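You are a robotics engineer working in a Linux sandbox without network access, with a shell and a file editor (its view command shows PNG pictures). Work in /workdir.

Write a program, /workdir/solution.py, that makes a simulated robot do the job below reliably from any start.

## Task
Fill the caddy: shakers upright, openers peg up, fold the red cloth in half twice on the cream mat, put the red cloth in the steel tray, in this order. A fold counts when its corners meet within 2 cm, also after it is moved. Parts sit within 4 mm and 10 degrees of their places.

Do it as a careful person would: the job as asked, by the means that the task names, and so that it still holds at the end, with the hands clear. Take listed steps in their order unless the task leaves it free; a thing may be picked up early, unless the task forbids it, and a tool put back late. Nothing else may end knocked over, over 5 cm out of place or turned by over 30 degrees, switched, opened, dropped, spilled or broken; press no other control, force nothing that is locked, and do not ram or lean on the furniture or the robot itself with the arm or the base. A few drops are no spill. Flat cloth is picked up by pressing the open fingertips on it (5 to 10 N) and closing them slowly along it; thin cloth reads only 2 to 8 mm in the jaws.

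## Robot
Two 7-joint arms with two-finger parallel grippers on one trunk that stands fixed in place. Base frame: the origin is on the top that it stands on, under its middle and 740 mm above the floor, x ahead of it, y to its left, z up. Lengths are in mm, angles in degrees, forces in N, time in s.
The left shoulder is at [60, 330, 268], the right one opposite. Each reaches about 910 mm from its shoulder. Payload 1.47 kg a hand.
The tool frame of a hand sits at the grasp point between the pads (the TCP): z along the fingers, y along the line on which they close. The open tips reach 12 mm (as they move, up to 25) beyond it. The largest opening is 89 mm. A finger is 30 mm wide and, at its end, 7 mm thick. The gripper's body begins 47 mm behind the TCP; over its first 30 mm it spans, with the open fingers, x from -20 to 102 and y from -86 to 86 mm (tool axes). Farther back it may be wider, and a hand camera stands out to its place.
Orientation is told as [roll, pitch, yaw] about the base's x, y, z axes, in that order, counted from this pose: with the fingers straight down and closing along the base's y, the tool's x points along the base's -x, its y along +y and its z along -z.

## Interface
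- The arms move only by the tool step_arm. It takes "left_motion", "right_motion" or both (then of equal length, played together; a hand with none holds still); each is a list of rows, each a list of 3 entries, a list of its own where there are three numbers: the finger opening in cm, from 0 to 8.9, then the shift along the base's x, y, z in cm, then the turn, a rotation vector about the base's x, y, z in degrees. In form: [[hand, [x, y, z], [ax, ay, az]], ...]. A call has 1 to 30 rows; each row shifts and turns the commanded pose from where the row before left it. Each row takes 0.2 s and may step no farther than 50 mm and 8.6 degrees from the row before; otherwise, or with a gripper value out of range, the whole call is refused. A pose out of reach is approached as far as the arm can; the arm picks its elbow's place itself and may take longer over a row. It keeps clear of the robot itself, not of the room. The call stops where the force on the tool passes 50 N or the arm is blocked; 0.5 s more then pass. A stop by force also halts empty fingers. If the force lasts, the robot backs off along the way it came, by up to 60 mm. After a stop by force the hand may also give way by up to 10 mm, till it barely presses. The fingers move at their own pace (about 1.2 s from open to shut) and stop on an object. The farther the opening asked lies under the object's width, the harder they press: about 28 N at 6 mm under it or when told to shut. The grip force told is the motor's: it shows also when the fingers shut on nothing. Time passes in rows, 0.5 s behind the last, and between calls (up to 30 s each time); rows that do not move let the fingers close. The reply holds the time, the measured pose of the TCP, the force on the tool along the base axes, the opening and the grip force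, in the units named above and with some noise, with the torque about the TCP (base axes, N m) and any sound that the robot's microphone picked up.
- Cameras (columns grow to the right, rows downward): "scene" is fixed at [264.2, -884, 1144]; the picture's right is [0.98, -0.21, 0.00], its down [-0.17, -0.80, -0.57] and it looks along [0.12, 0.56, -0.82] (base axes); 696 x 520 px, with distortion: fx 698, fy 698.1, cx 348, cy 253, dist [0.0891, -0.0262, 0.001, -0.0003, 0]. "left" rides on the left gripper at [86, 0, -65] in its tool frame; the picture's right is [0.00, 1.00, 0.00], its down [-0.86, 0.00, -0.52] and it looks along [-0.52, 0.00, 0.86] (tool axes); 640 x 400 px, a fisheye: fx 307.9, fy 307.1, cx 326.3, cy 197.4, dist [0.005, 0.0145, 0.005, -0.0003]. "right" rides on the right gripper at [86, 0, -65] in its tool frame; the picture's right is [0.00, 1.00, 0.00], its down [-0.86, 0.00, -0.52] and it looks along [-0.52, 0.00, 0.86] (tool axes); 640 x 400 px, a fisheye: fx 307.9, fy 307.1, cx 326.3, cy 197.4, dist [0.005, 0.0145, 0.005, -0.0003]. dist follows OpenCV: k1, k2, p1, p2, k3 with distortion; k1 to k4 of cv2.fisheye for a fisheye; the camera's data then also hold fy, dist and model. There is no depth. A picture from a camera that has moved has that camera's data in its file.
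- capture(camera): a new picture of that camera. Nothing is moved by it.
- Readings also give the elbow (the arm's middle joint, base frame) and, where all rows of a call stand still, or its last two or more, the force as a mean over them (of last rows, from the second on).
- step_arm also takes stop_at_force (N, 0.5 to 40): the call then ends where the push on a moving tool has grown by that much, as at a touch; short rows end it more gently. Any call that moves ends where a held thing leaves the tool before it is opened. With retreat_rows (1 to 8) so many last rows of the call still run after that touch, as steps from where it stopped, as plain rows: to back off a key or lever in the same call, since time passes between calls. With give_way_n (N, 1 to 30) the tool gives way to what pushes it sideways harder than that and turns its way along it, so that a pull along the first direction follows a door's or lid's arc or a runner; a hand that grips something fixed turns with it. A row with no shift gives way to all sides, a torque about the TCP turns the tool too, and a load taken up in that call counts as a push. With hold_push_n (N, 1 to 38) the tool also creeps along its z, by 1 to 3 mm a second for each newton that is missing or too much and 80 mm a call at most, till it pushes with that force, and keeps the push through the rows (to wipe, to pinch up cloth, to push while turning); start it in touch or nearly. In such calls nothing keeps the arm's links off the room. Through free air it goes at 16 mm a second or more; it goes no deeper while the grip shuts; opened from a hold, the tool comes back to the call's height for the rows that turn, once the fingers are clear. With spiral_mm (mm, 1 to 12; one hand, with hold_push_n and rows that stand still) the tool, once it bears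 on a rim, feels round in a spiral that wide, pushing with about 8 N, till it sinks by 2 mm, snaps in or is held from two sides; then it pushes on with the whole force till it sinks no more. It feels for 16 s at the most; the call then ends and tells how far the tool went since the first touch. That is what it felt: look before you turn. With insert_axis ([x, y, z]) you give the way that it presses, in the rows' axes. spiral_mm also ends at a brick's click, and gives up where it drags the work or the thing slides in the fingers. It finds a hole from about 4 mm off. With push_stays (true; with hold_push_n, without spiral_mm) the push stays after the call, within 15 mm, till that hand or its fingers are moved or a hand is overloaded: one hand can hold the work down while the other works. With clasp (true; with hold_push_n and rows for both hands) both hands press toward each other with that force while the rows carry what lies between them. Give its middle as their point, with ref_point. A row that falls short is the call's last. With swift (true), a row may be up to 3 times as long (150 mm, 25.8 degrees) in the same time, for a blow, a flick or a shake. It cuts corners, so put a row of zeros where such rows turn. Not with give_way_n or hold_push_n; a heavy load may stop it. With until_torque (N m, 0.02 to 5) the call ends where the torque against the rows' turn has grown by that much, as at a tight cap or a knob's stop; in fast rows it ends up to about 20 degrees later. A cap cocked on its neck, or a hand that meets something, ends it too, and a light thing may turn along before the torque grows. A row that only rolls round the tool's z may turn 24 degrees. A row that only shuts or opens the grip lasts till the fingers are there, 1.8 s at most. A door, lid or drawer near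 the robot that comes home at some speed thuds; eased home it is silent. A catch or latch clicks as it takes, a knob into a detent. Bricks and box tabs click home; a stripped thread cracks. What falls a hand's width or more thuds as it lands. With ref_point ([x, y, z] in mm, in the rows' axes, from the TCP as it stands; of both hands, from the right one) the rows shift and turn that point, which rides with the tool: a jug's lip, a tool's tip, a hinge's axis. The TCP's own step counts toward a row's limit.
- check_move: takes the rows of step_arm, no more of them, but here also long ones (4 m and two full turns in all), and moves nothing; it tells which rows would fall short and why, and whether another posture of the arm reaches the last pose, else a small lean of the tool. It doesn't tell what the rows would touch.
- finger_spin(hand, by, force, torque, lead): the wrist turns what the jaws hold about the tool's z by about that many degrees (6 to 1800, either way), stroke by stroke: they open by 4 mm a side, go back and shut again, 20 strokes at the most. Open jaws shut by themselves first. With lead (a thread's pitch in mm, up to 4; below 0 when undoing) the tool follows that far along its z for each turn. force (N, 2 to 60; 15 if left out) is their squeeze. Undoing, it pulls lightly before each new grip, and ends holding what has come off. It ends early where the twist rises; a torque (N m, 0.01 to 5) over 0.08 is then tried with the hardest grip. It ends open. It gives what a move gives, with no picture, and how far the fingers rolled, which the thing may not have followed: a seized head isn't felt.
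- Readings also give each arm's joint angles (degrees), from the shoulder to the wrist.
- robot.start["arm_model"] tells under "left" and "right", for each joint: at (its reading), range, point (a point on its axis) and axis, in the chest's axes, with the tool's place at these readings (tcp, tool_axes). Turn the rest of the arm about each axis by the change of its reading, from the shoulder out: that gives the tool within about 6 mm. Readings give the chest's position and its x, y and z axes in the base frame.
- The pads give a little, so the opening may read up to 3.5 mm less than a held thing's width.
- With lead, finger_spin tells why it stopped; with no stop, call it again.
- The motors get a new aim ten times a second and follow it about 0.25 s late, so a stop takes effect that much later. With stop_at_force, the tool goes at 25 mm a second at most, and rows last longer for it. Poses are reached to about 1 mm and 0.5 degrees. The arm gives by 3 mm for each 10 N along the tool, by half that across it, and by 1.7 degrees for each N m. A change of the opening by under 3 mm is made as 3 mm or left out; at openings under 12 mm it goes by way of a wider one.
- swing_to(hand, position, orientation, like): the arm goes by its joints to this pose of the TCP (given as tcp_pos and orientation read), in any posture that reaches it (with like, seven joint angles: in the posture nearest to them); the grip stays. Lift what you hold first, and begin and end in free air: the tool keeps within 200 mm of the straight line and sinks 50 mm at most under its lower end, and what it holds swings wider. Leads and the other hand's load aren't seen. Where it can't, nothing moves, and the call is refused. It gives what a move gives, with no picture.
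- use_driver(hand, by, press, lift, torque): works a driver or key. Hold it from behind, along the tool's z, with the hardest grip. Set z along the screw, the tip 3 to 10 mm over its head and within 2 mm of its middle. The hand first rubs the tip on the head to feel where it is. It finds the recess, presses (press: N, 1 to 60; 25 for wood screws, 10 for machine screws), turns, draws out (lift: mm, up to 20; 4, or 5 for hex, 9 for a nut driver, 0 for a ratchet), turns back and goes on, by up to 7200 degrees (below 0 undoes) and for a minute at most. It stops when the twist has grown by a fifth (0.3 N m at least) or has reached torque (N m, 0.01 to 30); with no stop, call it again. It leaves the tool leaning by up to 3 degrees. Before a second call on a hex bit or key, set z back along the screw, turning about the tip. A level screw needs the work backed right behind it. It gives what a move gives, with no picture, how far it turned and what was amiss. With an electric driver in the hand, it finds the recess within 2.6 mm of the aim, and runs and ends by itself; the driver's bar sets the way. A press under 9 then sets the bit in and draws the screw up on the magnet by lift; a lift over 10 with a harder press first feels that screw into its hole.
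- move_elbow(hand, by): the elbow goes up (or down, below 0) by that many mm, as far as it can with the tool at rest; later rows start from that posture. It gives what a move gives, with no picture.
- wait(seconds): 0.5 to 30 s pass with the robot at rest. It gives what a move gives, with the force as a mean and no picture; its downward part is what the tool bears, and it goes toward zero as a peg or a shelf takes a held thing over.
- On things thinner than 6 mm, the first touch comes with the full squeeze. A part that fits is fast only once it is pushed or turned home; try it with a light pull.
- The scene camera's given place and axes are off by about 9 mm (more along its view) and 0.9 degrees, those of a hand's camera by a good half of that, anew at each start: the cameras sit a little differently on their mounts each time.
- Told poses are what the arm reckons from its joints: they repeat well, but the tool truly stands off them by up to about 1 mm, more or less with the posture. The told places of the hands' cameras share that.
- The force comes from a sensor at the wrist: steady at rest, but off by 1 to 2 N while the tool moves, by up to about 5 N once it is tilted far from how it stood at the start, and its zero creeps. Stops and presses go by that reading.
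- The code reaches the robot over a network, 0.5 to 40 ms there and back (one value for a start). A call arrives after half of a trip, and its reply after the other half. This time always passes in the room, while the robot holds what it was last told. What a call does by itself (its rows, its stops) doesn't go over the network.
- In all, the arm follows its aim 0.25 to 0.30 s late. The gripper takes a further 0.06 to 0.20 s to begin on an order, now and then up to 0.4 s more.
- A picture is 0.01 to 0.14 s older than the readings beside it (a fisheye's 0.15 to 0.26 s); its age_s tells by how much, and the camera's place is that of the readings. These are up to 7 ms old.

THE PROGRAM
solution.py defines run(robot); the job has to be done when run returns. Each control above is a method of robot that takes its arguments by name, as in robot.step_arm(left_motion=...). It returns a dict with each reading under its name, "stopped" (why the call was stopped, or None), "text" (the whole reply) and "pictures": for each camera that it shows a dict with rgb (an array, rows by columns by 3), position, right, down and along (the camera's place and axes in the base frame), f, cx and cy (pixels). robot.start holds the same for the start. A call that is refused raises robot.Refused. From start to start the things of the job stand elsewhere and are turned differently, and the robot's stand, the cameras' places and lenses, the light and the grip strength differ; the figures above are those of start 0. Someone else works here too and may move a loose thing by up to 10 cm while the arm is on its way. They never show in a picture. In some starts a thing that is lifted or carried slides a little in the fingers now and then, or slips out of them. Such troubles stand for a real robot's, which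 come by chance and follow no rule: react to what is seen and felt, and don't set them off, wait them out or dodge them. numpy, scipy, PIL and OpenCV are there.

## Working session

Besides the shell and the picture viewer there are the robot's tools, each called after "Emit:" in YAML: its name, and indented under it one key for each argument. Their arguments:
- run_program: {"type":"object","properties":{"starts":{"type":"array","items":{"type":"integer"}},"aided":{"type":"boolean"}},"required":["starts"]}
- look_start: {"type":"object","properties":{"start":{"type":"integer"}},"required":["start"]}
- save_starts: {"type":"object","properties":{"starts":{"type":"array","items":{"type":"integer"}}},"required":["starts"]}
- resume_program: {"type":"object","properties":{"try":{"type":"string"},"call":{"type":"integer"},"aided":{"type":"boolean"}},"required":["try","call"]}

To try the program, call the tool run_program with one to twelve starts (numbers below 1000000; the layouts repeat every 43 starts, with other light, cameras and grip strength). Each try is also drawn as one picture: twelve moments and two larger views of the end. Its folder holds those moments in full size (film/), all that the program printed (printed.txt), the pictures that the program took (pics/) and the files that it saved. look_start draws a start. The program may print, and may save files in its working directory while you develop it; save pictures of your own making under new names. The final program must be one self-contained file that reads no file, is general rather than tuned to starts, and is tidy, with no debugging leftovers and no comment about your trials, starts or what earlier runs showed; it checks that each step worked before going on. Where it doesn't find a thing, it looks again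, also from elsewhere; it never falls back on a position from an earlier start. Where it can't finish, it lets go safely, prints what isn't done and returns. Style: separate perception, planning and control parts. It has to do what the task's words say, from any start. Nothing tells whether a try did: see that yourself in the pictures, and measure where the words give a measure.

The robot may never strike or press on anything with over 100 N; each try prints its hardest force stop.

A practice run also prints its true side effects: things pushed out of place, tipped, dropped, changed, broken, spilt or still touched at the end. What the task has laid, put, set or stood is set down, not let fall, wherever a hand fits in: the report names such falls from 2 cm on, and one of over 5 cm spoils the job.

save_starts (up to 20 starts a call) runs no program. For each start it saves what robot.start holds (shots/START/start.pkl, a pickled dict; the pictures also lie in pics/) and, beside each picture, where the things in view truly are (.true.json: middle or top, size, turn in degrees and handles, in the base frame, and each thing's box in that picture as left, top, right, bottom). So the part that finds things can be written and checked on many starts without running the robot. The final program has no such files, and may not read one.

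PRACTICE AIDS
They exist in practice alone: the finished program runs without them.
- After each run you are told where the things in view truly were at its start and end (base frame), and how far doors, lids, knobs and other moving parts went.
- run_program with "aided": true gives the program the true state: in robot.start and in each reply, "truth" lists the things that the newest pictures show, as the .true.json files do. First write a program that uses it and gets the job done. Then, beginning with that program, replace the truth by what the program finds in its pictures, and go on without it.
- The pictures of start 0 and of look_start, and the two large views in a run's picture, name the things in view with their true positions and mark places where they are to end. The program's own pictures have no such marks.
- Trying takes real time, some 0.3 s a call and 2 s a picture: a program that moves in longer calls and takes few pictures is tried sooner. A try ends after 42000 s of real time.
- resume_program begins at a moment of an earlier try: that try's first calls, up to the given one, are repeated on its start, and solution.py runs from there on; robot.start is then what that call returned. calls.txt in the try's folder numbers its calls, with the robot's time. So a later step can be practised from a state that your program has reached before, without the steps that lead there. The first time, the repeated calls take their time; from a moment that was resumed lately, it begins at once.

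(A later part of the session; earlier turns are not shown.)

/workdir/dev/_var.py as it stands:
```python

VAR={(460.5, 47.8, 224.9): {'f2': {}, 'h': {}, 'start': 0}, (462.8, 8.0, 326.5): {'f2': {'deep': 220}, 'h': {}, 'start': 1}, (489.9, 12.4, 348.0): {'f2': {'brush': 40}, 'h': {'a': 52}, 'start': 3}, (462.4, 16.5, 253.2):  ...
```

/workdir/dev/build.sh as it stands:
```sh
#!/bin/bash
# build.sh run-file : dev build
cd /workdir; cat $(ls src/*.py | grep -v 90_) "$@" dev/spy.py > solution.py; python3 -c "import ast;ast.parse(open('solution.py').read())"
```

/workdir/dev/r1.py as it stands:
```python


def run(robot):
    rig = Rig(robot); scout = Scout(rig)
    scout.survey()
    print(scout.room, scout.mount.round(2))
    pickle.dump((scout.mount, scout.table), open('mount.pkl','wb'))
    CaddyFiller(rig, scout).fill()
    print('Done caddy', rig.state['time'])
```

```bash
cd /workdir; cat src/60_caddy.py; cat dev/mock.py; cat tools/st.py; cat dev/var.py; ls runs tools dev
```

```text
# ---------------------------------------------------------------- control: filling the caddy

RIGHT = ("right",)
DEPTH = CADDY_TOP - CADDY_FLOOR
# Where the hole is felt for, along and across the hand: a part may have slid in the fingers.
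PROBES = ((0, 0), (2, 0), (-2, 0), (4, 0), (-4, 0), (0, 1.6), (0, -1.6), (6, 0), (-6, 0))


class CaddyFiller:
    """Puts the shakers and then the openers into their holes with the right hand."""

    def __init__(self, rig, scout):
        self.rig, self.scout, self.room, self.arm = rig, scout, scout.room, rig.arms["right"]
        self.load = None        # the held part, in the tool frame

    def fill(self):
        for attempt in range(14):
            try:
                if attempt:
                    self.rig.rise("right", HOVER)
                    self.scout.find_parts_anew()
                while len(self.room.filled) < len(HOLES):
                    self.move_part()
                self.scout.check_caddy()
                if len(self.room.filled) == len(HOLES):
                    return
                print("! A part is not in its hole: looking for it.")
            except Failure as failure:
                print(f"! Looking again, because {failure}.")
        raise Failure("not every part got into its hole")

    def move_part(self):
        hole, part, goal, transfer = self.approach()
        self.take(part, transfer.grip)
        try:
            if goal.in_caddy:
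                self.insert(hole, transfer.seat)
                self.room.filled |= {hole}
            else:
                self.set_down(transfer.seat.carrying(self.load.foot, goal.foot))
                self.room.loose += (goal,)
        except Failure:
            if self.holds():
                self.put_back(transfer.grip)
            raise
        finally:
            self.release()

    def choose(self):
        """The next hole, its part, where that goes now and how. Shakers come before openers."""
        goals = {hole: seated(self.room.caddy, hole) for hole in range(len(HOLES)) if hole not in self.room.filled}
        holes = sorted(goals, key=lambda hole: np.linalg.norm(goals[hole].foot - self.arm.shoulder))
        for openers in (False, True):
            jobs = [(hole, part) for hole in holes for part in self.room.loose
                    if part.kind is goals[hole].kind and (part.kind is OPENER) == openers]
            for hole, part in jobs:
                if (transfer := plan_transfer(self.arm, self.room, part, goals[hole])) is not None:
                    return hole, part, goals[hole], transfer
            for hole, part in jobs:
                if (shunt := plan_shunt(self.arm, self.room, part, goals[hole])) is not None:
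                    return hole, part, *shunt
        raise Failure(f"the hand cannot get at the {goals[holes[0]].kind.name}")

    def approach(self):
        """Brings the open hand over the next part and measures it from there."""
        for _ in range(4):
            hole, part, goal, transfer = self.choose()
            self.rig.travel("right", self.room, transfer.grip.at_height(HOVER), transfer.joints, transfer.opening)
            seen = self.measure(part)
            print("  seen", part.kind.name, part.foot.round(1), seen and (seen.foot.round(1), round(float(bearing(seen.axis) - bearing(part.axis)), 1)))
            if seen is None:
                break
            self.room.loose = (*self.room.without(part).loose, seen)
            turn = wrap(bearing(seen.axis) - bearing(part.axis))
            if np.linalg.norm(seen.middle - part.middle) < 8 and abs(turn) < 12:
                grip = grip_on(seen, transfer.grip.yaw + turn, transfer.grip.tilt)
                return hole, seen, goal, replace(transfer, grip=grip)
        raise Failure(f"the {part.kind.name} is not where it was")

    def measure(self, part):
        """Measures a part from here and, if a glare spoils that, from beside here."""
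        hover = self.rig.pose("right")
        asides = [hover.moved(heading(hover.yaw + turn) * 60) for turn in (0, 90, -90, 180)]
        seen = measure_part(self.scout.look(), part)
        for pose in [pose for pose in asides if passable(self.arm, self.room, self.rig.joints("right"), straight(
                hover, pose), self.rig.opening["right"], 10.0) is not None][:2]:
            if seen is None:
                self.rig.move({"right": [pose]}, still=1)
                seen = measure_part(self.scout.look(), part)
        return seen

    def holds(self):
        return self.load is not None and -4.5 < self.rig.width("right") - 2 * self.load.kind.radius < 2.5

    def take(self, part, grip):
        rig = self.rig
        rig.move({"right": [grip.at_height(HOVER), grip.moved(UP * (45 if part.upright else 25))]}, still=1)
        seen, score = fit_part([self.scout.look()], part, (4.0, 2.0))
        print("  again", round(score, 2), (seen.middle - part.middle).round(1))
        if score < 0.45 or np.linalg.norm(seen.middle - part.middle) > 9:
            raise Failure(f"the {part.kind.name} has moved")
        if rig.feel("right", [grip, grip], 9.0):
            raise Failure(f"the fingers met something on the way to the {part.kind.name}")
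        rig.grip(RIGHT, 2 * part.kind.radius - 8)
        self.load = part.held_in(rig.pose("right"))
        if not self.holds():
            self.release()
            raise Failure(f"the {part.kind.name} is not between the fingers")
        self.room.loose = self.room.without(part).loose

    def carry(self, plan_way, seat):
        room = replace(self.room, allowance=1.5)
        way = plan_way(self.arm, room, self.load, self.rig.pose("right"), self.rig.joints("right"), seat)
        if way is None:
            raise Failure(f"there is no clear way for the {self.load.kind.name}")
        self.rig.move({"right": way}, still=2)
        if not self.holds():
            raise Failure(f"the {self.load.kind.name} slipped out of the fingers")

    def sight(self, hole, seat):
        """Carries the part to where its hole is in view, and tells the seat as measured from there."""
        room = self.room
        for _ in range(3):
            seat = seat.carrying(self.load.foot, seated(room.caddy, hole).foot)
            self.carry(plan_sighting, seat)
            pictures, held = [self.scout.look()], [self.load.carried_by(self.rig.pose("right"))]
            caddy, share = fit_caddy(pictures, room.caddy, room.filled, held)
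            print("  caddy", caddy.middle.round(1), round(caddy.angle, 1), "share", round(share, 2), "shift", (seated(caddy, hole).foot - seated(room.caddy, hole).foot).round(1))
            if share > 0.55:
                room.caddy = caddy
                return seat.carrying(self.load.foot, seated(caddy, hole).foot)
            if (caddy := find_caddy(pictures, room.filled, held)) is None:
                break
            seat, room.caddy = replace(seat, yaw=seat.yaw + wrap(caddy.angle - room.caddy.angle)), caddy
        raise Failure("the caddy is not where it was")

    def insert(self, hole, seat):
        """Lowers the held part to the floor of its hole, and tries beside there if it meets the rim."""
        rig = self.rig
        seat = self.sight(hole, seat)
        self.carry(plan_lowering, seat)
        for along, across in PROBES:
            aim = seat.moved(heading(seat.yaw) * along + heading(seat.yaw + 90) * across)
            rig.move({"right": [aim.at_height(rig.pose("right").point[2])]})
            if self.sinks(aim) or self.sinks(aim):
                print("  inserted", hole, (rig.pose("right").point - seat.point).round(1))
                return
            print("! rim", hole, along, across, (rig.pose("right").point - seat.point).round(1))
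            rig.move({"right": [rig.pose("right").moved(UP * 6)]})
        raise Failure(f"the {self.load.kind.name} does not go into its hole")

    def sinks(self, seat):
        """Lowers the held part until it meets something; tells whether that is the floor of its hole."""
        heights = [*np.arange(DEPTH + 8, DEPTH - 5, -1.7), *np.arange(DEPTH - 8, 3, -4.0), *np.arange(3, -6, -2.0)]
        now = self.rig.pose("right").point[2] - seat.point[2]
        self.rig.feel("right", [seat.moved(UP * height) for height in heights if height < now], 4.0)
        if not self.holds():
            raise Failure(f"the {self.load.kind.name} slipped out of the fingers")
        return self.rig.pose("right").point[2] < seat.point[2] + DEPTH / 2

    def set_down(self, seat):
        self.carry(plan_lowering, seat)
        self.rig.feel("right", [seat.moved(UP * 10), seat.moved(-UP * 3)], 4.0, step=3.0)

    def put_back(self, grip):
        """Sets the held part down where it was, or else right under the hand."""
        try:
            self.set_down(grip)
        except Failure:
            self.rig.feel("right", [self.rig.pose("right").at_height(20.0)], 4.0)

    def release(self):
        """Lets go and draws the fingers back and up."""
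        width, self.load = 2 * self.load.kind.radius, None
        pose = self.rig.pose("right").moved(UP * 1.0)
        self.rig.move({"right": [pose]})
        self.rig.grip(RIGHT, max(width, self.rig.width("right")) + 9)
        self.rig.move({"right": [pose.moved(-pose.axes[:, 2] * 25)]}, step=25.0)
        self.rig.rise("right", HOVER)
"""A kinematic stand-in for the robot, to catch slips in the code before a real try."""
import sys,os,json,glob,pickle,numpy as np
from scipy.spatial.transform import Rotation
class Mock:
    class Refused(Exception): pass
    def __init__(s,start,G,cloths):
        s.start=pickle.load(open(f'/workdir/shots/{start}/start.pkl','rb')); s.G=G
        t=json.load(open(glob.glob(f'/workdir/shots/{start}/**/*scene.true.json',recursive=True)[0])); s.T=t if isinstance(t,list) else t['things']
        s.start['truth']=s.T; s.st={k:v for k,v in s.start.items() if k!='pictures'}; s.arms={h:G['Arm'](s.start,h) for h in('left','right')}; s.cloths=cloths; s.pinches=0
        s.st.update(text='',stopped=None); s.cmd={}
    def pose(s,h):
        r,t,y=s.st[h+'_orientation']; return s.G['Pose'](np.array(s.st[h+'_tcp_pos'],float),y,t,r)
    def put(s,h,p,j):
        s.st[h+'_tcp_pos']=p.point.round(1).tolist(); s.st[h+'_orientation']=[round(float(x),1) for x in(p.roll,p.tilt,p.yaw)]; s.st[h+'_joint angles']=j.round(1).tolist()
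    def step_arm(s,**kw):
        s.st=dict(s.st); s.pinches+='hold_push_n' in kw and len(kw['right_motion'])!=6
        for h in('left','right'):
            rows=kw.get(h+'_motion')
            if not rows: continue
            assert 1<=len(rows)<=30; p=s.pose(h); j=np.array(s.st[h+'_joint angles'],float)
            for w,d,r in rows:
                assert 0<=w<=8.9 and np.linalg.norm(d)<=5 and (np.linalg.norm(r)<=8.6),(w,d,r)
                R=Rotation.from_rotvec(r,degrees=True).as_matrix()@p.axes@np.diag([-1.,1,-1]); a,b,c=Rotation.from_matrix(R).as_euler('xyz',degrees=True)
                p=s.G['Pose'](p.point+np.array(d)*10,c,b,a); (j,),(ok,)=s.arms[h]._solve(j[None],[p],np.ones(7),6)
                if not ok or s.arms[h].slack(j)<0: print('MOCK short',h,p,j.round())
            s.put(h,p,j); s.st[h+'_width']=max(w*10,4.5)
        s.st['time']+=len(rows or kw['left_motion'])*.2+.5
        return s.st
    def swing_to(s,hand,position,orientation,like):
        s.st=dict(s.st); s.put(hand,s.G['Pose'](np.array(position),*orientation[::-1]),np.array(like)); return s.st
    def capture(s,camera):
        m=[t for t in s.T if t['name']=='cream mat'][0]; M=s.G['Placed'](np.array(m['top'],float),m['yaw']+90)
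        own,hull=s.cloths[0 if s.pinches<2 or (s.pinches==2 and s.st['right_width']<10) else 1]; f=lambda c:M.at(*np.array(c,float).T).tolist()
        return dict(pictures={},truth=[dict(name='red cloth',own_corners=f(own),corners=f(hull),top_z=19)])
CL=[([(-35,141),(-33,-141),(-31,-141),(-27,141)],[(-35,141),(-33,-141),(160,-141),(160,141)]),([(-35,141),(-33,141),(-31,141),(-27,141)],[(-35,141),(-33,0),(160,0),(160,141)])]
if __name__=='__main__':
    os.makedirs('/tmp/mock',exist_ok=True); os.chdir('/tmp/mock')
    for st in sys.argv[1:]:
        G={}; exec(open('/workdir/solution.py').read(),G); G['run'](Mock(int(st),G,CL)); print(st,[l[:150] for l in open('out.txt') if l.startswith('MOCK')][:3])
import sys,glob,pickle,numpy as np,itertools
tags=sys.argv[2].split(',') if len(sys.argv)>2 else ['f1','f2','h']
for run in sorted(glob.glob(f'runs/{sys.argv[1]}_start*'),key=lambda r:int(r.split('start')[1])):
    try: D=pickle.load(open(run+'/stages.pkl','rb'))
    except Exception: print(run,'-'); continue
    o=run[5:].replace('_start',':')+' '+' / '.join(' '.join(f"{a}{b}" for a,b in x.items()) for k,x in D['v'].items() if isinstance(x,dict))
    for s in D['S']:
        c=s['c']; t=s['tag']
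        if t=='lift': o+=f" w{s['w']}"
        if t=='hlift': o+=f" w{s['w'][0]}"
        if t not in tags: continue
        if t=='f1': o+=f" |1 L{(c[0]-c[3]).round().astype(int)} R{(c[1]-c[2]).round().astype(int)}"
        else:
            d=(c-c[3]).round().astype(int); c3=np.c_[c,s['z']]; f=lambda c:max(np.linalg.norm(a-b) for a,b in itertools.combinations(c,2))
            o+=f" |{t} *{f(c):.0f}/{f(c3):.0f}* 0{d[0]} 1{d[1]} 2{d[2]} z{s['z'].astype(int)}"
            if t=='h':
                k=np.array(s['t']['corners'],float); m=np.array(s['t']['own_corners'],float).mean(0); far=k[np.argmax(np.linalg.norm(k-m,axis=1))]-m
                o+=f" ang{np.degrees(np.arctan2(far[1],far[0])):.0f} at{s['tray'].mean(0).round().astype(int)}"
    print(' '.join(o.replace('[ ','[').replace('[ ','[').split()))
import pickle,sys
def write(table,out='/workdir/dev/_var.py'):
    V={tuple(pickle.load(open(f'/workdir/shots/{s}/start.pkl','rb'))['left_tcp_pos']):dict(v,start=s) for s,v in table.items()}
    assert len(V)==len(table); open(out,'w').write('\nVAR='+repr(V)+'\n'); print(list(table))
dev:
_var.py
build.sh
data.py
e5.py
e6.py
e7.py
e8.py
mock.py
r1.py
r3.py
rig0.py
s1.py
spy.py
var.py

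runs:
002_start1
005_start0
006_start3
007_start3
007_start33
007_start8
008_start3
008_start33
008_start42
008_start8
009_start0
009_start1
009_start11
009_start15
009_start16
009_start3
009_start30
009_start31
009_start32
009_start33
009_start42
009_start8
010_start43
010_start47
010_start49
010_start57
010_start59
010_start61
010_start62
010_start64
010_start65
010_start66
010_start75
010_start79
011_start0
011_start20
011_start4
011_start5
012_start10
012_start14
012_start20
012_start22
012_start23
012_start29
012_start30
012_start31
012_start34
012_start4
012_start41
012_start5
013_start0
013_start1
013_start12
013_start13
013_start14
013_start2
013_start22
013_start23
013_start4
013_start5
013_start7
013_start9
014_start0
014_start1
014_start11
014_start15
014_start16
014_start3
014_start30
014_start31
014_start32
014_start33
014_start37
014_start8
015_start0
015_start1
015_start11
015_start15
015_start16
015_start3
015_start30
015_start31
015_start32
015_start33
015_start37
015_start8
016_start0
016_start1
016_start11
016_start15
016_start16
016_start3
016_start30
016_start31
016_start32
016_start33
016_start37
016_start8
017_start0
017_start1
017_start11
017_start15
017_start16
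017_start3
017_start30
017_start31
017_start32
017_start33
017_start37
017_start8
018_start0
018_start1
018_start11
018_start15
018_start16
018_start3
018_start30
018_start31
018_start32
018_start33
018_start37
018_start8

tools:
cam.py
clog.py
cm.py
ed.py
folds.py
mkvar.py
mont.py
moved.py
st.py
summ.py
tr.py
v.sh
```

```bash
cd /workdir; dev/build.sh dev/r1.py; head -c 300 solution.py; cat tools/summ.py; cat tools/v.sh; cat tools/mont.py
```

```text
"""Fill the caddy, fold the red cloth twice on the mat and put it in the tray.

Lengths are in mm, angles in degrees, forces in N; places are in the base frame.
"""
import itertools
from dataclasses import dataclass, replace
from functools import cached_property

import cv2
import numpy as np
from simport json,pickle,sys,numpy as np
for s in range(0,46):
    d=pickle.load(open(f'shots/{s}/start.pkl','rb'))
    th={}
    for c in ['scene','right','left']:
        for t in json.load(open(f'shots/{s}/pics/000_{c}.true.json'))['things']:
            key=(t['name'],tuple(t.get('centre',t.get('top'))))
            th[key]=t
    print('==',s,'cam',d['pictures']['scene']['position'],d['pictures']['scene']['f'],'L',d['left_tcp_pos'],'R',d['right_tcp_pos'],'chest',d['chest position'])
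    o=[]
    for (n,c),t in sorted(th.items()):
        if n=='red cloth':
            cs=np.array(t['own_corners'])
            o.append(f"cloth{[int(x) for x in c[:2]]} {np.linalg.norm(cs[0]-cs[1]):.0f}x{np.linalg.norm(cs[1]-cs[2]):.0f} yaw{np.degrees(np.arctan2(*(cs[2]-cs[1])[1::-1])):.0f} top{t['top_z']:.0f}")
        elif n=='tray': pass
        else: o.append(f"{n.replace(' shaker','').replace('peg ','').replace('stall ','')}{[int(x) for x in c[:2]]} {'x'.join(str(int(x)) for x in t['size'])} y{t['yaw']:.0f}"+(f" t{t['tilt']}" if t.get('tilt') not in (None,0,90) else ''))
    print('   ','; '.join(o))
#!/bin/bash
# v.sh run from to [width]
sed 's/ j\[[^]]*\]//; s/ ([0-9]*s)//; s/step_arm/s/; s/swing_to {.*}/swing/; s/stop_at_force/saf/; s/stopped in row/row/; s/(right hand): //' runs/$1/out.txt | awk -v a=$2 -v b=$3 '/^#/{n=substr($1,2)+0} n>=a&&n<=b' | cut -c1-${4:-170}
import sys,cv2,numpy as np
def mont(ims,cols,w,out,labels=None):
    r=[]
    for i,im in enumerate(ims):
        h=int(im.shape[0]*w/im.shape[1]); im=cv2.resize(im,(w,h),interpolation=cv2.INTER_AREA if w<im.shape[1] else cv2.INTER_CUBIC)
        if labels: cv2.putText(im,str(labels[i]),(4,16),0,0.5,(0,255,255),1)
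        r.append(im)
    H=max(i.shape[0] for i in r)
    r=[np.pad(i,((0,H-i.shape[0]),(0,0),(0,0))) for i in r]
    while len(r)%cols: r.append(np.zeros_like(r[0]))
    cv2.imwrite(out,np.vstack([np.hstack(r[i:i+cols]) for i in range(0,len(r),cols)]))
if __name__=='__main__':
    out,cols,w=sys.argv[1],int(sys.argv[2]),int(sys.argv[3]); f=sys.argv[4:]
    mont([cv2.imread(x) for x in f],cols,w,out,['/'.join(x.split('/')[-3:]).replace('/pics','').replace('.png','')[-34:] for x in f])
```

Emit:
run_program:
  starts: [86,88,90,91,93,95,99,100,108,109,115,120]
  aided: true

```text
start 86: the program ran to its end; ended at 232 s after 119 calls; force stops 0; side effects: none; picture: runs/019_start86/film.png
truly, at the start (base frame, mm): stall caddy middle [351.0, -336.0, 16.0], turned 4.0 degrees; salt shaker middle [154.0, -274.0, 37.0], turned -149.0 degrees; peg opener middle [370.0, -247.0, 9.0], turned -87.0 degrees; mint shaker middle [161.0, -161.0, 37.0], turned 70.0 degrees; peg opener middle [403.0, -177.0, 9.0], turned -82.0 degrees; spice shaker middle [289.0, -251.0, 37.0], turned -92.0 degrees; red cloth middle [421.0, 21.0, 5.0], its own corners [[228.0, 172.0, 5.0], [223.0, -110.0, 6.0], [605.0, -123.0, 5.0], [611.0, 159.0, 5.0]], 100% lying open; cream mat top [429.0, 30.0, 4.0], turned -90.0 degrees; tray top [640.0, -266.0, 4.0], turned -3.0 degrees; steel tray middle [640.0, -266.0, 10.0], turned -3.0 degrees
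truly, at the end (base frame, mm): stall caddy middle [351.0, -336.0, 16.0], turned 4.0 degrees; salt shaker middle [252.0, -344.0, 43.0], turned 165.0 degrees; peg opener middle [302.0, -341.0, 47.0], turned 27.0 degrees; mint shaker middle [350.0, -338.0, 43.0], turned 23.0 degrees; peg opener middle [397.0, -333.0, 47.0], turned 27.0 degrees; spice shaker middle [450.0, -331.0, 43.0], turned -122.0 degrees; red cloth middle [421.0, 21.0, 5.0], its own corners [[228.0, 172.0, 5.0], [223.0, -110.0, 6.0], [605.0, -123.0, 5.0], [611.0, 159.0, 5.0]], 100% lying open; cream mat top [429.0, 30.0, 4.0], turned -90.0 degrees; tray top [640.0, -266.0, 4.0], turned -3.0 degrees; steel tray middle [640.0, -266.0, 10.0], turned -3.0 degrees
! Looking again, because the spice shaker has moved.
Done caddy 232.1

start 88: the program ran to its end; ended at 185 s after 98 calls; force stops 0; side effects: none; picture: runs/019_start88/film.png
truly, at the start (base frame, mm): stall caddy middle [295.0, -385.0, 16.0], turned -4.0 degrees; salt shaker middle [130.0, -99.0, 37.0], turned -132.0 degrees; peg opener middle [217.0, -232.0, 9.0], turned -117.0 degrees; mint shaker middle [334.0, -289.0, 37.0], turned -165.0 degrees; peg opener middle [366.0, -221.0, 9.0], turned -91.0 degrees; spice shaker middle [399.0, -289.0, 37.0], turned -68.0 degrees; red cloth middle [445.0, -18.0, 5.0], its own corners [[251.0, 132.0, 5.0], [248.0, -150.0, 6.0], [630.0, -161.0, 5.0], [634.0, 121.0, 5.0]], 100% lying open; cream mat top [429.0, -20.0, 4.0], turned -90.0 degrees; tray top [645.0, -325.0, 4.0], turned 1.0 degrees; steel tray middle [645.0, -325.0, 10.0], turned 1.0 degrees
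truly, at the end (base frame, mm): stall caddy middle [295.0, -385.0, 16.0], turned -4.0 degrees; salt shaker middle [194.0, -377.0, 43.0], turned 143.0 degrees; peg opener middle [337.0, -389.0, 47.0], turned -162.0 degrees; mint shaker middle [291.0, -386.0, 43.0], turned 180.0 degrees; peg opener middle [245.0, -383.0, 47.0], turned -162.0 degrees; spice shaker middle [393.0, -393.0, 43.0], turned -78.0 degrees; red cloth middle [445.0, -18.0, 5.0], its own corners [[251.0, 132.0, 5.0], [248.0, -150.0, 6.0], [630.0, -161.0, 5.0], [634.0, 121.0, 5.0]], 100% lying open; cream mat top [429.0, -20.0, 4.0], turned -90.0 degrees; tray top [645.0, -325.0, 4.0], turned 1.0 degrees; steel tray middle [645.0, -325.0, 10.0], turned 1.0 degrees
Done caddy 185.1

start 90: the program ran to its end; ended at 184 s after 96 calls; force stops 0; side effects: none; picture: runs/019_start90/film.png
truly, at the start (base frame, mm): stall caddy middle [479.0, -384.0, 16.0], turned 43.0 degrees; salt shaker middle [402.0, -335.0, 37.0], turned 124.0 degrees; peg opener middle [371.0, -293.0, 9.0], turned -46.0 degrees; mint shaker middle [524.0, -204.0, 37.0], turned -132.0 degrees; peg opener middle [462.0, -198.0, 9.0], turned -44.0 degrees; spice shaker middle [288.0, -362.0, 37.0], turned -140.0 degrees; red cloth middle [354.0, -28.0, 5.0], its own corners [[110.0, -61.0, 5.0], [309.0, -262.0, 6.0], [586.0, 3.0, 5.0], [388.0, 204.0, 5.0]], 100% lying open; cream mat top [353.0, -29.0, 4.0], turned -45.0 degrees; tray top [697.0, -90.0, 4.0], turned 45.0 degrees
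truly, at the end (base frame, mm): stall caddy middle [479.0, -383.0, 16.0], turned 43.0 degrees; salt shaker middle [407.0, -451.0, 43.0], turned 117.0 degrees; peg opener middle [442.0, -417.0, 47.0], turned 64.0 degrees; mint shaker middle [478.0, -385.0, 43.0], turned -140.0 degrees; peg opener middle [511.0, -353.0, 47.0], turned 66.0 degrees; spice shaker middle [552.0, -318.0, 43.0], turned -136.0 degrees; red cloth middle [354.0, -28.0, 5.0], its own corners [[110.0, -61.0, 5.0], [309.0, -262.0, 6.0], [586.0, 3.0, 5.0], [388.0, 204.0, 5.0]], 100% lying open; cream mat top [353.0, -29.0, 4.0], turned -45.0 degrees; tray top [697.0, -90.0, 4.0], turned 45.0 degrees; steel tray middle [697.0, -90.0, 10.0], turned 45.0 degrees
Done caddy 184.4

start 91: the program ran to its end; ended at 673 s after 283 calls; force stops 0; side effects: none; picture: runs/019_start91/film.png
truly, at the start (base frame, mm): stall caddy middle [278.0, -396.0, 16.0], turned 0.0 degrees; salt shaker middle [130.0, -250.0, 37.0], turned 118.0 degrees; peg opener middle [213.0, -218.0, 9.0], turned -86.0 degrees; mint shaker middle [312.0, -308.0, 37.0], turned -99.0 degrees; peg opener middle [383.0, -227.0, 9.0], turned -86.0 degrees; spice shaker middle [376.0, -291.0, 37.0], turned -57.0 degrees; red cloth middle [387.0, -27.0, 5.0], its own corners [[194.0, 124.0, 5.0], [189.0, -159.0, 6.0], [572.0, -171.0, 5.0], [577.0, 111.0, 5.0]], 100% lying open; cream mat top [379.0, -20.0, 4.0], turned -90.0 degrees; tray top [586.0, -313.0, 4.0], turned 1.0 degrees; steel tray middle [586.0, -313.0, 10.0], turned 1.0 degrees
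truly, at the end (base frame, mm): stall caddy middle [278.0, -396.0, 16.0], turned 0.0 degrees; salt shaker middle [130.0, -250.0, 37.0], turned 118.0 degrees; peg opener middle [213.0, -218.0, 9.0], turned -86.0 degrees; mint shaker middle [312.0, -308.0, 37.0], turned -99.0 degrees; peg opener middle [383.0, -227.0, 9.0], turned -86.0 degrees; spice shaker middle [376.0, -291.0, 37.0], turned -57.0 degrees; red cloth middle [387.0, -27.0, 5.0], its own corners [[194.0, 124.0, 5.0], [189.0, -159.0, 6.0], [572.0, -171.0, 5.0], [577.0, 111.0, 5.0]], 100% lying open; cream mat top [379.0, -20.0, 4.0], turned -90.0 degrees; tray top [586.0, -313.0, 4.0], turned 1.0 degrees
! Looking again, because the salt shaker has moved.
! Looking again, because the salt shaker has moved.
! Looking again, because the salt shaker has moved.
! Looking again, because the salt shaker has moved.
! Looking again, because the salt shaker has moved.
! Looking again, because the salt shaker has moved.
! Looking again, because the salt shaker has moved.
! Looking again, because the salt shaker has moved.
! Looking again, because the salt shaker has moved.
! Looking again, because the sal

start 93: the program ran to its end; ended at 204 s after 112 calls; force stops 0; side effects: none; picture: runs/019_start93/film.png
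truly, at the start (base frame, mm): stall caddy middle [538.0, -341.0, 16.0], turned 46.0 degrees; salt shaker middle [411.0, -357.0, 37.0], turned -125.0 degrees; peg opener middle [358.0, -309.0, 9.0], turned -48.0 degrees; mint shaker middle [368.0, -444.0, 37.0], turned 130.0 degrees; peg opener middle [447.0, -216.0, 9.0], turned -50.0 degrees; spice shaker middle [529.0, -228.0, 37.0], turned -153.0 degrees; red cloth middle [342.0, -23.0, 5.0], its own corners [[99.0, -54.0, 5.0], [297.0, -256.0, 6.0], [575.0, 7.0, 5.0], [377.0, 209.0, 5.0]], 100% lying open; cream mat top [353.0, -29.0, 4.0], turned -45.0 degrees; tray top [705.0, -90.0, 4.0], turned 44.0 degrees; steel tray middle [705.0, -90.0, 10.0], turned 44.0 degrees
truly, at the end (base frame, mm): stall caddy middle [538.0, -340.0, 16.0], turned 46.0 degrees; salt shaker middle [469.0, -412.0, 43.0], turned -129.0 degrees; peg opener middle [505.0, -375.0, 47.0], turned 68.0 degrees; mint shaker middle [536.0, -343.0, 43.0], turned 137.0 degrees; peg opener middle [570.0, -308.0, 47.0], turned 58.0 degrees; spice shaker middle [606.0, -271.0, 43.0], turned -158.0 degrees; red cloth middle [342.0, -23.0, 5.0], its own corners [[99.0, -54.0, 5.0], [297.0, -256.0, 6.0], [575.0, 7.0, 5.0], [377.0, 209.0, 5.0]], 100% lying open; cream mat top [353.0, -29.0, 4.0], turned -45.0 degrees; tray top [705.0, -90.0, 4.0], turned 44.0 degrees; steel tray middle [705.0, -90.0, 10.0], turned 44.0 degrees
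! rim 3 0 0 [ 0.2 -1.  26.4]
! rim 3 2 0 [ 1.4 -2.1 26.1]
! rim 3 -2 0 [-1.1  1.6 26.7]
Done caddy 203.8

start 95: the program ran to its end; ended at 218 s after 115 calls; force stops 0; side effects: none; picture: runs/019_start95/film.png
truly, at the start (base frame, mm): stall caddy middle [467.0, -364.0, 16.0], turned 45.0 degrees; salt shaker middle [385.0, -312.0, 37.0], turned -106.0 degrees; peg opener middle [289.0, -312.0, 9.0], turned -55.0 degrees; mint shaker middle [224.0, -370.0, 37.0], turned 53.0 degrees; peg opener middle [401.0, -196.0, 9.0], turned -41.0 degrees; spice shaker middle [481.0, -222.0, 37.0], turned 101.0 degrees; red cloth middle [275.0, -38.0, 5.0], its own corners [[31.0, -64.0, 5.0], [224.0, -270.0, 6.0], [507.0, -13.0, 5.0], [315.0, 193.0, 5.0]], 100% lying open; cream mat top [282.0, -29.0, 4.0], turned -45.0 degrees; tray top [634.0, -94.0, 4.0], turned 44.0 degrees; steel tray middle [634.0, -94.0, 10.0], turned 44.0 degrees
truly, at the end (base frame, mm): stall caddy middle [463.0, -369.0, 16.0], turned 45.0 degrees; salt shaker middle [391.0, -440.0, 43.0], turned -114.0 degrees; peg opener middle [494.0, -340.0, 47.0], turned 66.0 degrees; mint shaker middle [461.0, -373.0, 43.0], turned 55.0 degrees; peg opener middle [428.0, -407.0, 47.0], turned 66.0 degrees; spice shaker middle [532.0, -302.0, 43.0], turned 101.0 degrees; red cloth middle [275.0, -38.0, 5.0], its own corners [[31.0, -64.0, 5.0], [224.0, -270.0, 6.0], [507.0, -13.0, 5.0], [315.0, 193.0, 5.0]], 100% lying open; cream mat top [282.0, -29.0, 4.0], turned -45.0 degrees; tray top [634.0, -94.0, 4.0], turned 44.0 degrees; steel tray middle [634.0, -94.0, 10.0], turned 44.0 degrees
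! Looking again, because the spice shaker has moved.
Done caddy 218.4

start 99: the program ran to its end; ended at 232 s after 123 calls; force stops 0; side effects: none; picture: runs/019_start99/film.png
truly, at the start (base frame, mm): stall caddy middle [468.0, -302.0, 16.0], turned 45.0 degrees; salt shaker middle [402.0, -210.0, 37.0], turned -121.0 degrees; peg opener middle [309.0, -224.0, 9.0], turned -45.0 degrees; mint shaker middle [304.0, -319.0, 37.0], turned 150.0 degrees; peg opener middle [377.0, -152.0, 9.0], turned -54.0 degrees; spice shaker middle [480.0, -178.0, 37.0], turned 49.0 degrees; red cloth middle [297.0, 48.0, 5.0], its own corners [[55.0, 10.0, 5.0], [258.0, -186.0, 6.0], [528.0, 84.0, 5.0], [326.0, 281.0, 5.0]], 100% lying open; cream mat top [282.0, 42.0, 4.0], turned -45.0 degrees; tray top [645.0, -20.0, 4.0], turned 42.0 degrees; steel tray middle [645.0, -20.0, 10.0], turned 42.0 degrees
truly, at the end (base frame, mm): stall caddy middle [481.0, -310.0, 16.0], turned 50.0 degrees; salt shaker middle [416.0, -386.0, 43.0], turned -121.0 degrees; peg opener middle [509.0, -275.0, 47.0], turned 71.0 degrees; mint shaker middle [480.0, -312.0, 43.0], turned 146.0 degrees; peg opener middle [449.0, -347.0, 47.0], turned 72.0 degrees; spice shaker middle [546.0, -236.0, 43.0], turned 50.0 degrees; red cloth middle [297.0, 48.0, 5.0], its own corners [[55.0, 10.0, 5.0], [258.0, -186.0, 6.0], [528.0, 84.0, 5.0], [326.0, 281.0, 5.0]], 100% lying open; cream mat top [282.0, 42.0, 4.0], turned -45.0 degrees; tray top [645.0, -20.0, 4.0], turned 42.0 degrees; steel tray middle [645.0, -20.0, 10.0], turned 42.0 degrees
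! Looking again, because the caddy is not where it was.
Done caddy 232.2

start 100: the program ran to its end; ended at 200 s after 100 calls; force stops 0; side effects: none; picture: runs/019_start100/film.png
truly, at the start (base frame, mm): stall caddy middle [275.0, -341.0, 16.0], turned -4.0 degrees; salt shaker middle [131.0, -183.0, 37.0], turned 93.0 degrees; peg opener middle [237.0, -190.0, 9.0], turned -88.0 degrees; mint shaker middle [123.0, -12.0, 37.0], turned -44.0 degrees; peg opener middle [357.0, -197.0, 9.0], turned -112.0 degrees; spice shaker middle [231.0, -244.0, 37.0], turned 91.0 degrees; red cloth middle [380.0, 30.0, 5.0], its own corners [[185.0, 179.0, 5.0], [183.0, -104.0, 6.0], [566.0, -113.0, 5.0], [569.0, 170.0, 5.0]], 100% lying open; cream mat top [379.0, 30.0, 4.0], turned -90.0 degrees; tray top [588.0, -276.0, 4.0], turned 0.0 degrees; steel tray middle [588.0, -276.0, 10.0], turned 0.0 degrees
truly, at the end (base frame, mm): stall caddy middle [276.0, -341.0, 16.0], turned -4.0 degrees; salt shaker middle [177.0, -334.0, 43.0], turned 40.0 degrees; peg opener middle [322.0, -343.0, 47.0], turned 19.0 degrees; mint shaker middle [274.0, -340.0, 43.0], turned -118.0 degrees; peg opener middle [226.0, -338.0, 47.0], turned -162.0 degrees; spice shaker middle [375.0, -347.0, 43.0], turned 66.0 degrees; red cloth middle [380.0, 30.0, 5.0], its own corners [[185.0, 179.0, 5.0], [183.0, -104.0, 6.0], [566.0, -113.0, 5.0], [569.0, 170.0, 5.0]], 100% lying open; cream mat top [379.0, 30.0, 4.0], turned -90.0 degrees; tray top [588.0, -276.0, 4.0], turned 0.0 degrees; steel tray middle [588.0, -276.0, 10.0], turned 0.0 degrees
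Done caddy 199.8

start 108: the program ran to its end; ended at 188 s after 97 calls; force stops 0; side effects: none; picture: runs/019_start108/film.png
truly, at the start (base frame, mm): stall caddy middle [293.0, -439.0, 16.0], turned -171.0 degrees; salt shaker middle [312.0, -320.0, 37.0], turned -100.0 degrees; peg opener middle [250.0, -263.0, 9.0], turned -92.0 degrees; mint shaker middle [204.0, -329.0, 37.0], turned 113.0 degrees; peg opener middle [394.0, -272.0, 9.0], turned -86.0 degrees; spice shaker middle [410.0, -333.0, 37.0], turned -110.0 degrees; red cloth middle [424.0, -65.0, 5.0], its own corners [[224.0, 76.0, 5.0], [232.0, -206.0, 6.0], [615.0, -200.0, 5.0], [607.0, 82.0, 5.0]], 100% lying open; cream mat top [429.0, -70.0, 4.0], turned -90.0 degrees; tray top [616.0, -355.0, 4.0], turned 0.0 degrees
truly, at the end (base frame, mm): stall caddy middle [293.0, -438.0, 16.0], turned -171.0 degrees; salt shaker middle [390.0, -421.0, 43.0], turned -112.0 degrees; peg opener middle [342.0, -428.0, 47.0], turned 32.0 degrees; mint shaker middle [297.0, -437.0, 43.0], turned 114.0 degrees; peg opener middle [249.0, -443.0, 47.0], turned 32.0 degrees; spice shaker middle [195.0, -453.0, 43.0], turned -151.0 degrees; red cloth middle [424.0, -65.0, 5.0], its own corners [[224.0, 76.0, 5.0], [232.0, -206.0, 6.0], [615.0, -200.0, 5.0], [607.0, 82.0, 5.0]], 100% lying open; cream mat top [429.0, -70.0, 4.0], turned -90.0 degrees; tray top [616.0, -355.0, 4.0], turned 0.0 degrees; steel tray middle [616.0, -355.0, 10.0], turned 0.0 degrees
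Done caddy 188.3

start 109: the program ran to its end; ended at 250 s after 127 calls; force stops 0; side effects: none; picture: runs/019_start109/film.png
truly, at the start (base frame, mm): stall caddy middle [326.0, -426.0, 16.0], turned -125.0 degrees; salt shaker middle [386.0, -224.0, 37.0], turned -179.0 degrees; peg opener middle [308.0, -266.0, 9.0], turned -45.0 degrees; mint shaker middle [516.0, -197.0, 37.0], turned 107.0 degrees; peg opener middle [392.0, -137.0, 9.0], turned -42.0 degrees; spice shaker middle [440.0, -181.0, 37.0], turned -36.0 degrees; red cloth middle [301.0, 47.0, 5.0], its own corners [[59.0, 8.0, 5.0], [263.0, -188.0, 6.0], [532.0, 84.0, 5.0], [329.0, 280.0, 5.0]], 100% lying open; cream mat top [282.0, 42.0, 4.0], turned -45.0 degrees; tray top [620.0, -52.0, 4.0], turned 45.0 degrees; steel tray middle [620.0, -52.0, 10.0], turned 45.0 degrees
truly, at the end (base frame, mm): stall caddy middle [325.0, -426.0, 16.0], turned -125.0 degrees; salt shaker middle [383.0, -344.0, 43.0], turned 175.0 degrees; peg opener middle [353.0, -385.0, 47.0], turned 77.0 degrees; mint shaker middle [327.0, -424.0, 43.0], turned 84.0 degrees; peg opener middle [299.0, -461.0, 47.0], turned 78.0 degrees; spice shaker middle [268.0, -506.0, 43.0], turned -91.0 degrees; red cloth middle [301.0, 47.0, 5.0], its own corners [[59.0, 8.0, 5.0], [263.0, -188.0, 6.0], [532.0, 84.0, 5.0], [329.0, 280.0, 5.0]], 100% lying open; cream mat top [282.0, 42.0, 4.0], turned -45.0 degrees; tray top [620.0, -52.0, 4.0], turned 45.0 degrees
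! A part is not in its hole: looking for it.
! A part is not in its hole: looking for it.
Done caddy 250.0

start 115: the program ran to its end; ended at 229 s after 115 calls; force stops 0; side effects: none; picture: runs/019_start115/film.png
truly, at the start (base frame, mm): stall caddy middle [307.0, -428.0, 16.0], turned 179.0 degrees; salt shaker middle [186.0, -348.0, 37.0], turned 63.0 degrees; peg opener middle [239.0, -272.0, 9.0], turned -101.0 degrees; mint shaker middle [325.0, -332.0, 37.0], turned 68.0 degrees; peg opener middle [370.0, -273.0, 9.0], turned -92.0 degrees; spice shaker middle [402.0, -336.0, 37.0], turned 138.0 degrees; red cloth middle [444.0, -81.0, 5.0], its own corners [[250.0, 68.0, 5.0], [247.0, -214.0, 6.0], [630.0, -224.0, 5.0], [633.0, 58.0, 5.0]], 100% lying open; cream mat top [429.0, -70.0, 4.0], turned -90.0 degrees; tray top [610.0, -357.0, 4.0], turned 5.0 degrees; steel tray middle [610.0, -357.0, 10.0], turned 5.0 degrees
truly, at the end (base frame, mm): stall caddy middle [307.0, -427.0, 16.0], turned 180.0 degrees; salt shaker middle [405.0, -427.0, 43.0], turned 22.0 degrees; peg opener middle [357.0, -426.0, 47.0], turned 22.0 degrees; mint shaker middle [309.0, -426.0, 43.0], turned 48.0 degrees; peg opener middle [262.0, -425.0, 47.0], turned 156.0 degrees; spice shaker middle [208.0, -426.0, 43.0], turned 113.0 degrees; red cloth middle [444.0, -81.0, 5.0], its own corners [[250.0, 68.0, 5.0], [247.0, -214.0, 6.0], [630.0, -224.0, 5.0], [633.0, 58.0, 5.0]], 100% lying open; cream mat top [429.0, -70.0, 4.0], turned -90.0 degrees; tray top [610.0, -357.0, 4.0], turned 5.0 degrees; steel tray middle [610.0, -357.0, 10.0], turned 5.0 degrees
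! Looking again, because the opener has moved.
Done caddy 229.2

start 120: the program ran to its end; ended at 629 s after 308 calls; force stops 0; side effects: none; picture: runs/019_start120/film.png
truly, at the start (base frame, mm): stall caddy middle [398.0, -430.0, 16.0], turned -122.0 degrees; salt shaker middle [347.0, -341.0, 37.0], turned -36.0 degrees; peg opener middle [312.0, -287.0, 9.0], turned -41.0 degrees; mint shaker middle [232.0, -403.0, 37.0], turned 137.0 degrees; peg opener middle [418.0, -184.0, 9.0], turned -45.0 degrees; spice shaker middle [401.0, -279.0, 37.0], turned -34.0 degrees; red cloth middle [285.0, -38.0, 5.0], its own corners [[41.0, -63.0, 5.0], [234.0, -270.0, 6.0], [518.0, -13.0, 5.0], [326.0, 194.0, 5.0]], 100% lying open; cream mat top [282.0, -29.0, 4.0], turned -45.0 degrees; tray top [642.0, -95.0, 4.0], turned 48.0 degrees; steel tray middle [642.0, -95.0, 10.0], turned 48.0 degrees
truly, at the end (base frame, mm): stall caddy middle [396.0, -429.0, 16.0], turned -122.0 degrees; salt shaker middle [449.0, -345.0, 43.0], turned -38.0 degrees; peg opener middle [372.0, -466.0, 47.0], turned -10.0 degrees; mint shaker middle [398.0, -427.0, 43.0], turned 135.0 degrees; peg opener middle [421.0, -387.0, 47.0], turned 79.0 degrees; spice shaker middle [344.0, -512.0, 43.0], turned -36.0 degrees; red cloth middle [285.0, -38.0, 5.0], its own corners [[41.0, -63.0, 5.0], [234.0, -270.0, 6.0], [518.0, -13.0, 5.0], [326.0, 194.0, 5.0]], 100% lying open; cream mat top [282.0, -29.0, 4.0], turned -45.0 degrees; tray top [642.0, -95.0, 4.0], turned 48.0 degrees
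! Looking again, because the mint shaker is not where it was.
! Looking again, because the mint shaker is not where it was.
! Looking again, because the mint shaker is not where it was.
! Looking again, because the mint shaker is not where it was.
! Looking again, because the mint shaker is not where it was.
! Looking again, because the mint shaker is not where it was.
! Looking again, because the mint shaker is not where it was.
! Looking again, because the mint shaker is not where it was.
! Lo
```

```bash
cd /workdir; for s in 86 88 90 91 93 95 99 100 108 109 115 120; do echo "== $s"; grep -E "^  again|^  seen|^!|^  check" runs/019_start$s/out.txt | cut -c1-110 | head -22; done
```

```text
== 86
  seen salt shaker [ 153.5 -277.     0. ] (array([ 155.1, -274.5,    0. ]), 0.0)
  again 0.6 [ 0. -2.  0.]
  seen mint shaker [ 162.5 -164.5    0. ] (array([ 161.7, -161.7,    0. ]), 0.0)
  again 0.87 [0. 0. 0.]
  seen spice shaker [ 292. -252.    0.] (array([ 290.3, -251.7,    0. ]), 0.0)
  again 0.0 [-14.  10.   0.]
! Looking again, because the spice shaker has moved.
  check 0.79 [0, 2]
  seen spice shaker [ 302.5 -195.     0. ] (array([ 303.3, -194.6,    0. ]), 0.0)
  again 0.97 [0. 0. 0.]
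  seen opener [ 330.1 -248.4   10. ] (array([ 330.7, -249.6,   10. ]), -1.0)
  again 0.99 [-2.  -0.1  0. ]
  seen opener [ 363.  -182.4   10. ] (array([ 364.1, -182.7,   10. ]), 0.0)
  again 0.99 [-2.  -0.3  0. ]
  check 0.68 [0, 1, 2, 3, 4]
== 88
  seen salt shaker [127.5 -97.5   0. ] (array([128.9, -98. ,   0. ]), 0.0)
  again 0.65 [0. 0. 0.]
  seen mint shaker [ 330.5 -292.     0. ] (array([ 334.1, -288.6,    0. ]), 0.0)
  again 0.92 [2. 0. 0.]
  seen spice shaker [ 395.5 -290.     0. ] (array([ 398.3, -288.4,    0. ]), 0.0)
  again 0.91 [2. 0. 0.]
  seen opener [ 322.5 -222.5   10. ] (array([ 326. , -221.3,   10. ]), -1.0)
  again 0.99 [-2.  0.  0.]
  seen opener [ 177.8 -213.1   10. ] (array([ 181.3, -215.1,   10. ]), 1.0)
  again 0.95 [-1.8  0.9  0. ]
  check 0.66 [0, 1, 2, 3, 4]
== 90
  seen salt shaker [ 402. -335.    0.] (array([ 401.2, -335.3,    0. ]), 0.0)
  again 0.81 [0. 0. 0.]
  seen mint shaker [ 522.5 -202.5    0. ] (array([ 523.2, -204.3,    0. ]), 0.0)
  again 0.86 [0. 2. 0.]
  seen spice shaker [ 287.5 -362.     0. ] (array([ 288., -362.,    0.]), 0.0)
  again 0.9 [0. 0. 0.]
  seen opener [ 342.2 -321.3   10. ] (array([ 341.1, -320.2,   10. ]), 0.0)
  again 0.92 [-1.4 -1.4  0. ]
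  seen opener [ 432.  -225.9   10. ] (array([ 433.9, -226.4,   10. ]), 3.0)
  again 0.96 [0. 0. 0.]
  check 0.7 [0, 1, 2, 3, 4]
== 91
  seen salt shaker [ 130.5 -247.5    0. ] (array([ 132. , -248.5,    0. ]), 0.0)
  again 0.39 [0. 0. 0.]
! Looking again, because the salt shaker has moved.
  check 0.83 []
  seen salt shaker [ 130.5 -248.     0. ] (array([ 132. , -248.3,    0. ]), 0.0)
  again 0.39 [0. 0. 0.]
! Looking again, because the salt shaker has moved.
  check 0.9 []
  seen salt shaker [ 130.5 -248.     0. ] (array([ 131.6, -248.4,    0. ]), 0.0)
  again 0.39 [ 0. -2.  0.]
! Looking again, because the salt shaker has moved.
  check 0.85 []
  seen salt shaker [ 132.5 -249.5    0. ] (array([ 131.5, -249. ,    0. ]), 0.0)
  again 0.45 [0. 0. 0.]
! Looking again, because the salt shaker has moved.
  check 0.84 []
  seen salt shaker [ 130.5 -248.     0. ] (array([ 131.6, -248.1,    0. ]), 0.0)
  again 0.39 [-2. -2.  0.]
! Looking again, because the salt shaker has moved.
  check 0.82 []
  seen salt shaker [ 130.5 -248.     0. ] (array([ 131.1, -249.7,    0. ]), 0.0)
  again 0.4 [0. 0. 0.]
== 93
  seen salt shaker [ 414. -359.    0.] (array([ 412. , -357.8,    0. ]), 0.0)
  again 0.85 [0. 0. 0.]
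  seen mint shaker [ 370.  -442.5    0. ] (array([ 369.6, -444.3,    0. ]), 0.0)
  again 0.79 [0. 0. 0.]
  seen spice shaker [ 531.5 -229.     0. ] (array([ 530.8, -228.1,    0. ]), 0.0)
  again 0.92 [0. 0. 0.]
  seen opener [ 330.8 -337.5   10. ] (array([ 328.4, -336.4,   10. ]), -2.0)
  again 0.99 [0. 0. 0.]
  seen opener [ 418.5 -242.    10. ] (array([ 417. , -242.6,   10. ]), 0.0)
  again 0.98 [0. 0. 0.]
! rim 3 0 0 [ 0.2 -1.  26.4]
! rim 3 2 0 [ 1.4 -2.1 26.1]
! rim 3 -2 0 [-1.1  1.6 26.7]
  check 0.7 [0, 1, 2, 3, 4]
== 95
  seen salt shaker [ 382.5 -314.5    0. ] (array([ 385.6, -312.1,    0. ]), 0.0)
  again 0.86 [0. 0. 0.]
  seen mint shaker [ 220.5 -369.5    0. ] (array([ 224.9, -371.4,    0. ]), 0.0)
  again 0.83 [0. 0. 0.]
  seen spice shaker [ 479.5 -229.     0. ] (array([ 480.6, -222.3,    0. ]), 0.0)
  again 0.02 [-20.  -4.   0.]
! Looking again, because the spice shaker has moved.
  check 0.84 [0, 2]
  seen spice shaker [ 422.5 -262.5    0. ] (array([ 421.9, -262.2,    0. ]), 0.0)
  again 0.91 [0. 0. 0.]
  seen opener [ 375.3 -226.9   10. ] (array([ 374.6, -227. ,   10. ]), 0.0)
  again 0.99 [-2.8 -0.1  0. ]
  seen opener [ 253.9 -331.7   10. ] (array([ 255.2, -336.7,   10. ]), 2.0)
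  again 0.99 [-1.1  1.7  0. ]
  check 0.67 [0, 1, 2, 3, 4]
== 99
  seen salt shaker [ 402. -208.    0.] (array([ 402.3, -209.2,    0. ]), 0.0)
  again 0.87 [0. 0. 0.]
  seen mint shaker [ 304.5 -319.5    0. ] (array([ 304.3, -318.9,    0. ]), 0.0)
  again 0.81 [0. 0. 0.]
! Looking again, because the caddy is not where it was.
  check 0.79 [0]
  seen mint shaker [ 302.5 -320.     0. ] (array([ 302.6, -318.4,    0. ]), 0.0)
  again 0.84 [0. 0. 0.]
  seen spice shaker [ 477.5 -178.     0. ] (array([ 479.9, -177.9,    0. ]), 0.0)
  again 0.93 [0. 0. 0.]
  seen opener [ 342.8 -176.2   10. ] (array([ 344.4, -175. ,   10. ]), 0.0)
  again 0.97 [0. 0. 0.]
  seen opener [ 279.7 -251.3   10. ] (array([ 280.5, -251.4,   10. ]), 1.0)
  again 0.87 [0. 0. 0.]
  check 0.75 [0, 1, 2, 3, 4]
== 100
  seen salt shaker [ 132.5 -185.     0. ] (array([ 132.5, -183.1,    0. ]), 0.0)
  again 0.6 [0. 0. 0.]
  seen mint shaker [121. -13.   0.] (array([124.2, -11.6,   0. ]), 0.0)
  again 0.85 [0. 0. 0.]
  seen spice shaker [ 232.5 -247.     0. ] (array([ 232.6, -244.2,    0. ]), 0.0)
  again 0.97 [0. 0. 0.]
  seen opener [ 318.8 -184.    10. ] (array([ 321.5, -182.4,   10. ]), -2.0)
  again 0.98 [-2.6 -1.1  0. ]
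  seen opener [ 195.1 -195.4   10. ] (array([ 197.4, -191.7,   10. ]), -2.0)
  again 0.99 [-2.  -0.1  0. ]
  check 0.75 [0, 1, 2, 3, 4]
== 108
  seen spice shaker [ 410. -330.    0.] (array([ 409.9, -331.7,    0. ]), 0.0)
  again 0.99 [0. 0. 0.]
  seen mint shaker [ 206. -329.    0.] (array([ 203.8, -327.8,    0. ]), 0.0)
  again 0.93 [0. 0. 0.]
  seen salt shaker [ 312.5 -319.5    0. ] (array([ 312.2, -318.7,    0. ]), 0.0)
  again 0.86 [2. 0. 0.]
  seen opener [ 353.1 -273.1   10. ] (array([ 353.7, -273.6,   10. ]), 0.0)
  again 1.0 [-2.  -0.1  0. ]
  seen opener [ 210. -262.   10.] (array([ 210.1, -260.1,   10. ]), -2.0)
  again 0.96 [-2.   0.1  0. ]
  check 0.82 [0, 1, 2, 3, 4]
== 109
  seen spice shaker [ 439.5 -180.     0. ] (array([ 440.1, -180.2,    0. ]), 0.0)
  again 0.89 [0. 0. 0.]
  seen mint shaker [ 515.  -197.5    0. ] (array([ 516.5, -196.8,    0. ]), 0.0)
  again 0.84 [0. 0. 0.]
  seen salt shaker [ 385. -223.    0.] (array([ 385.9, -223.7,    0. ]), 0.0)
  again 0.85 [0. 0. 0.]
  seen opener [ 362.8 -166.9   10. ] (array([ 363.8, -166.5,   10. ]), 0.0)
  again 0.98 [0. 0. 0.]
  seen opener [ 277.  -293.4   10. ] (array([ 278.6, -293.6,   10. ]), 1.0)
  again 0.92 [0. 0. 0.]
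  check 0.46 [0, 2, 3, 4]
! A part is not in its hole: looking for it.
  check 0.48 [0, 1, 2, 3, 4]
  check 0.44 []
! A part is not in its hole: looking for it.
  check 0.38 [0, 1, 2, 3, 4]
  check 0.53 [0, 1, 2, 3, 4]
== 115
  seen spice shaker [ 400.  -334.5    0. ] (array([ 401.8, -335. ,    0. ]), 0.0)
  again 0.98 [0. 0. 0.]
  seen mint shaker [ 325. -330.    0.] (array([ 325.2, -330.3,    0. ]), 0.0)
  again 0.88 [0. 0. 0.]
  seen salt shaker [ 187.5 -345.     0. ] (array([ 187.3, -346.7,    0. ]), 0.0)
  again 0.59 [0. 0. 0.]
  seen opener [ 327.5 -272.5   10. ] (array([ 329.5, -271.6,   10. ]), -2.0)
  again 0.0 [-22.    0.8   0. ]
! Looking again, because the opener has moved.
  check 0.7 [0, 2, 4]
  seen opener [ 293.6 -336.4   10. ] (array([ 295.3, -335.8,   10. ]), -2.0)
  again 0.99 [-1.9  0.5  0. ]
  seen opener [ 198.1 -261.8   10. ] (array([ 199.9, -262.9,   10. ]), 1.0)
  again 1.0 [-2.   0.4  0. ]
  check 0.42 [0, 1, 2, 3, 4]
== 120
  seen spice shaker [ 397.5 -280.     0. ] (array([ 399.7, -278.4,    0. ]), 0.0)
  again 0.93 [0. 0. 0.]
  seen mint shaker [ 229.5 -401.5    0. ] None
! Looking again, because the mint shaker is not where it was.
  check 0.91 [4]
  seen mint shaker [ 230. -402.    0.] None
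! Looking again, because the mint shaker is not where it was.
  check 0.93 [4]
  seen mint shaker [ 231.5 -401.5    0. ] None
! Looking again, because the mint shaker is not where it was.
  check 0.93 [4]
  seen mint shaker [ 230. -402.    0.] None
! Looking again, because the mint shaker is not where it was.
  check 0.93 [4]
  seen mint shaker [ 230.  -401.5    0. ] None
! Looking again, because the mint shaker is not where it was.
  check 0.93 [4]
  seen mint shaker [ 230. -400.    0.] None
! Looking again, because the mint shaker is not where it was.
  check 0.92 [4]
  seen mint shaker [ 231.5 -401.5    0. ] None
! Looking again, because the mint shaker is not where it was.
```

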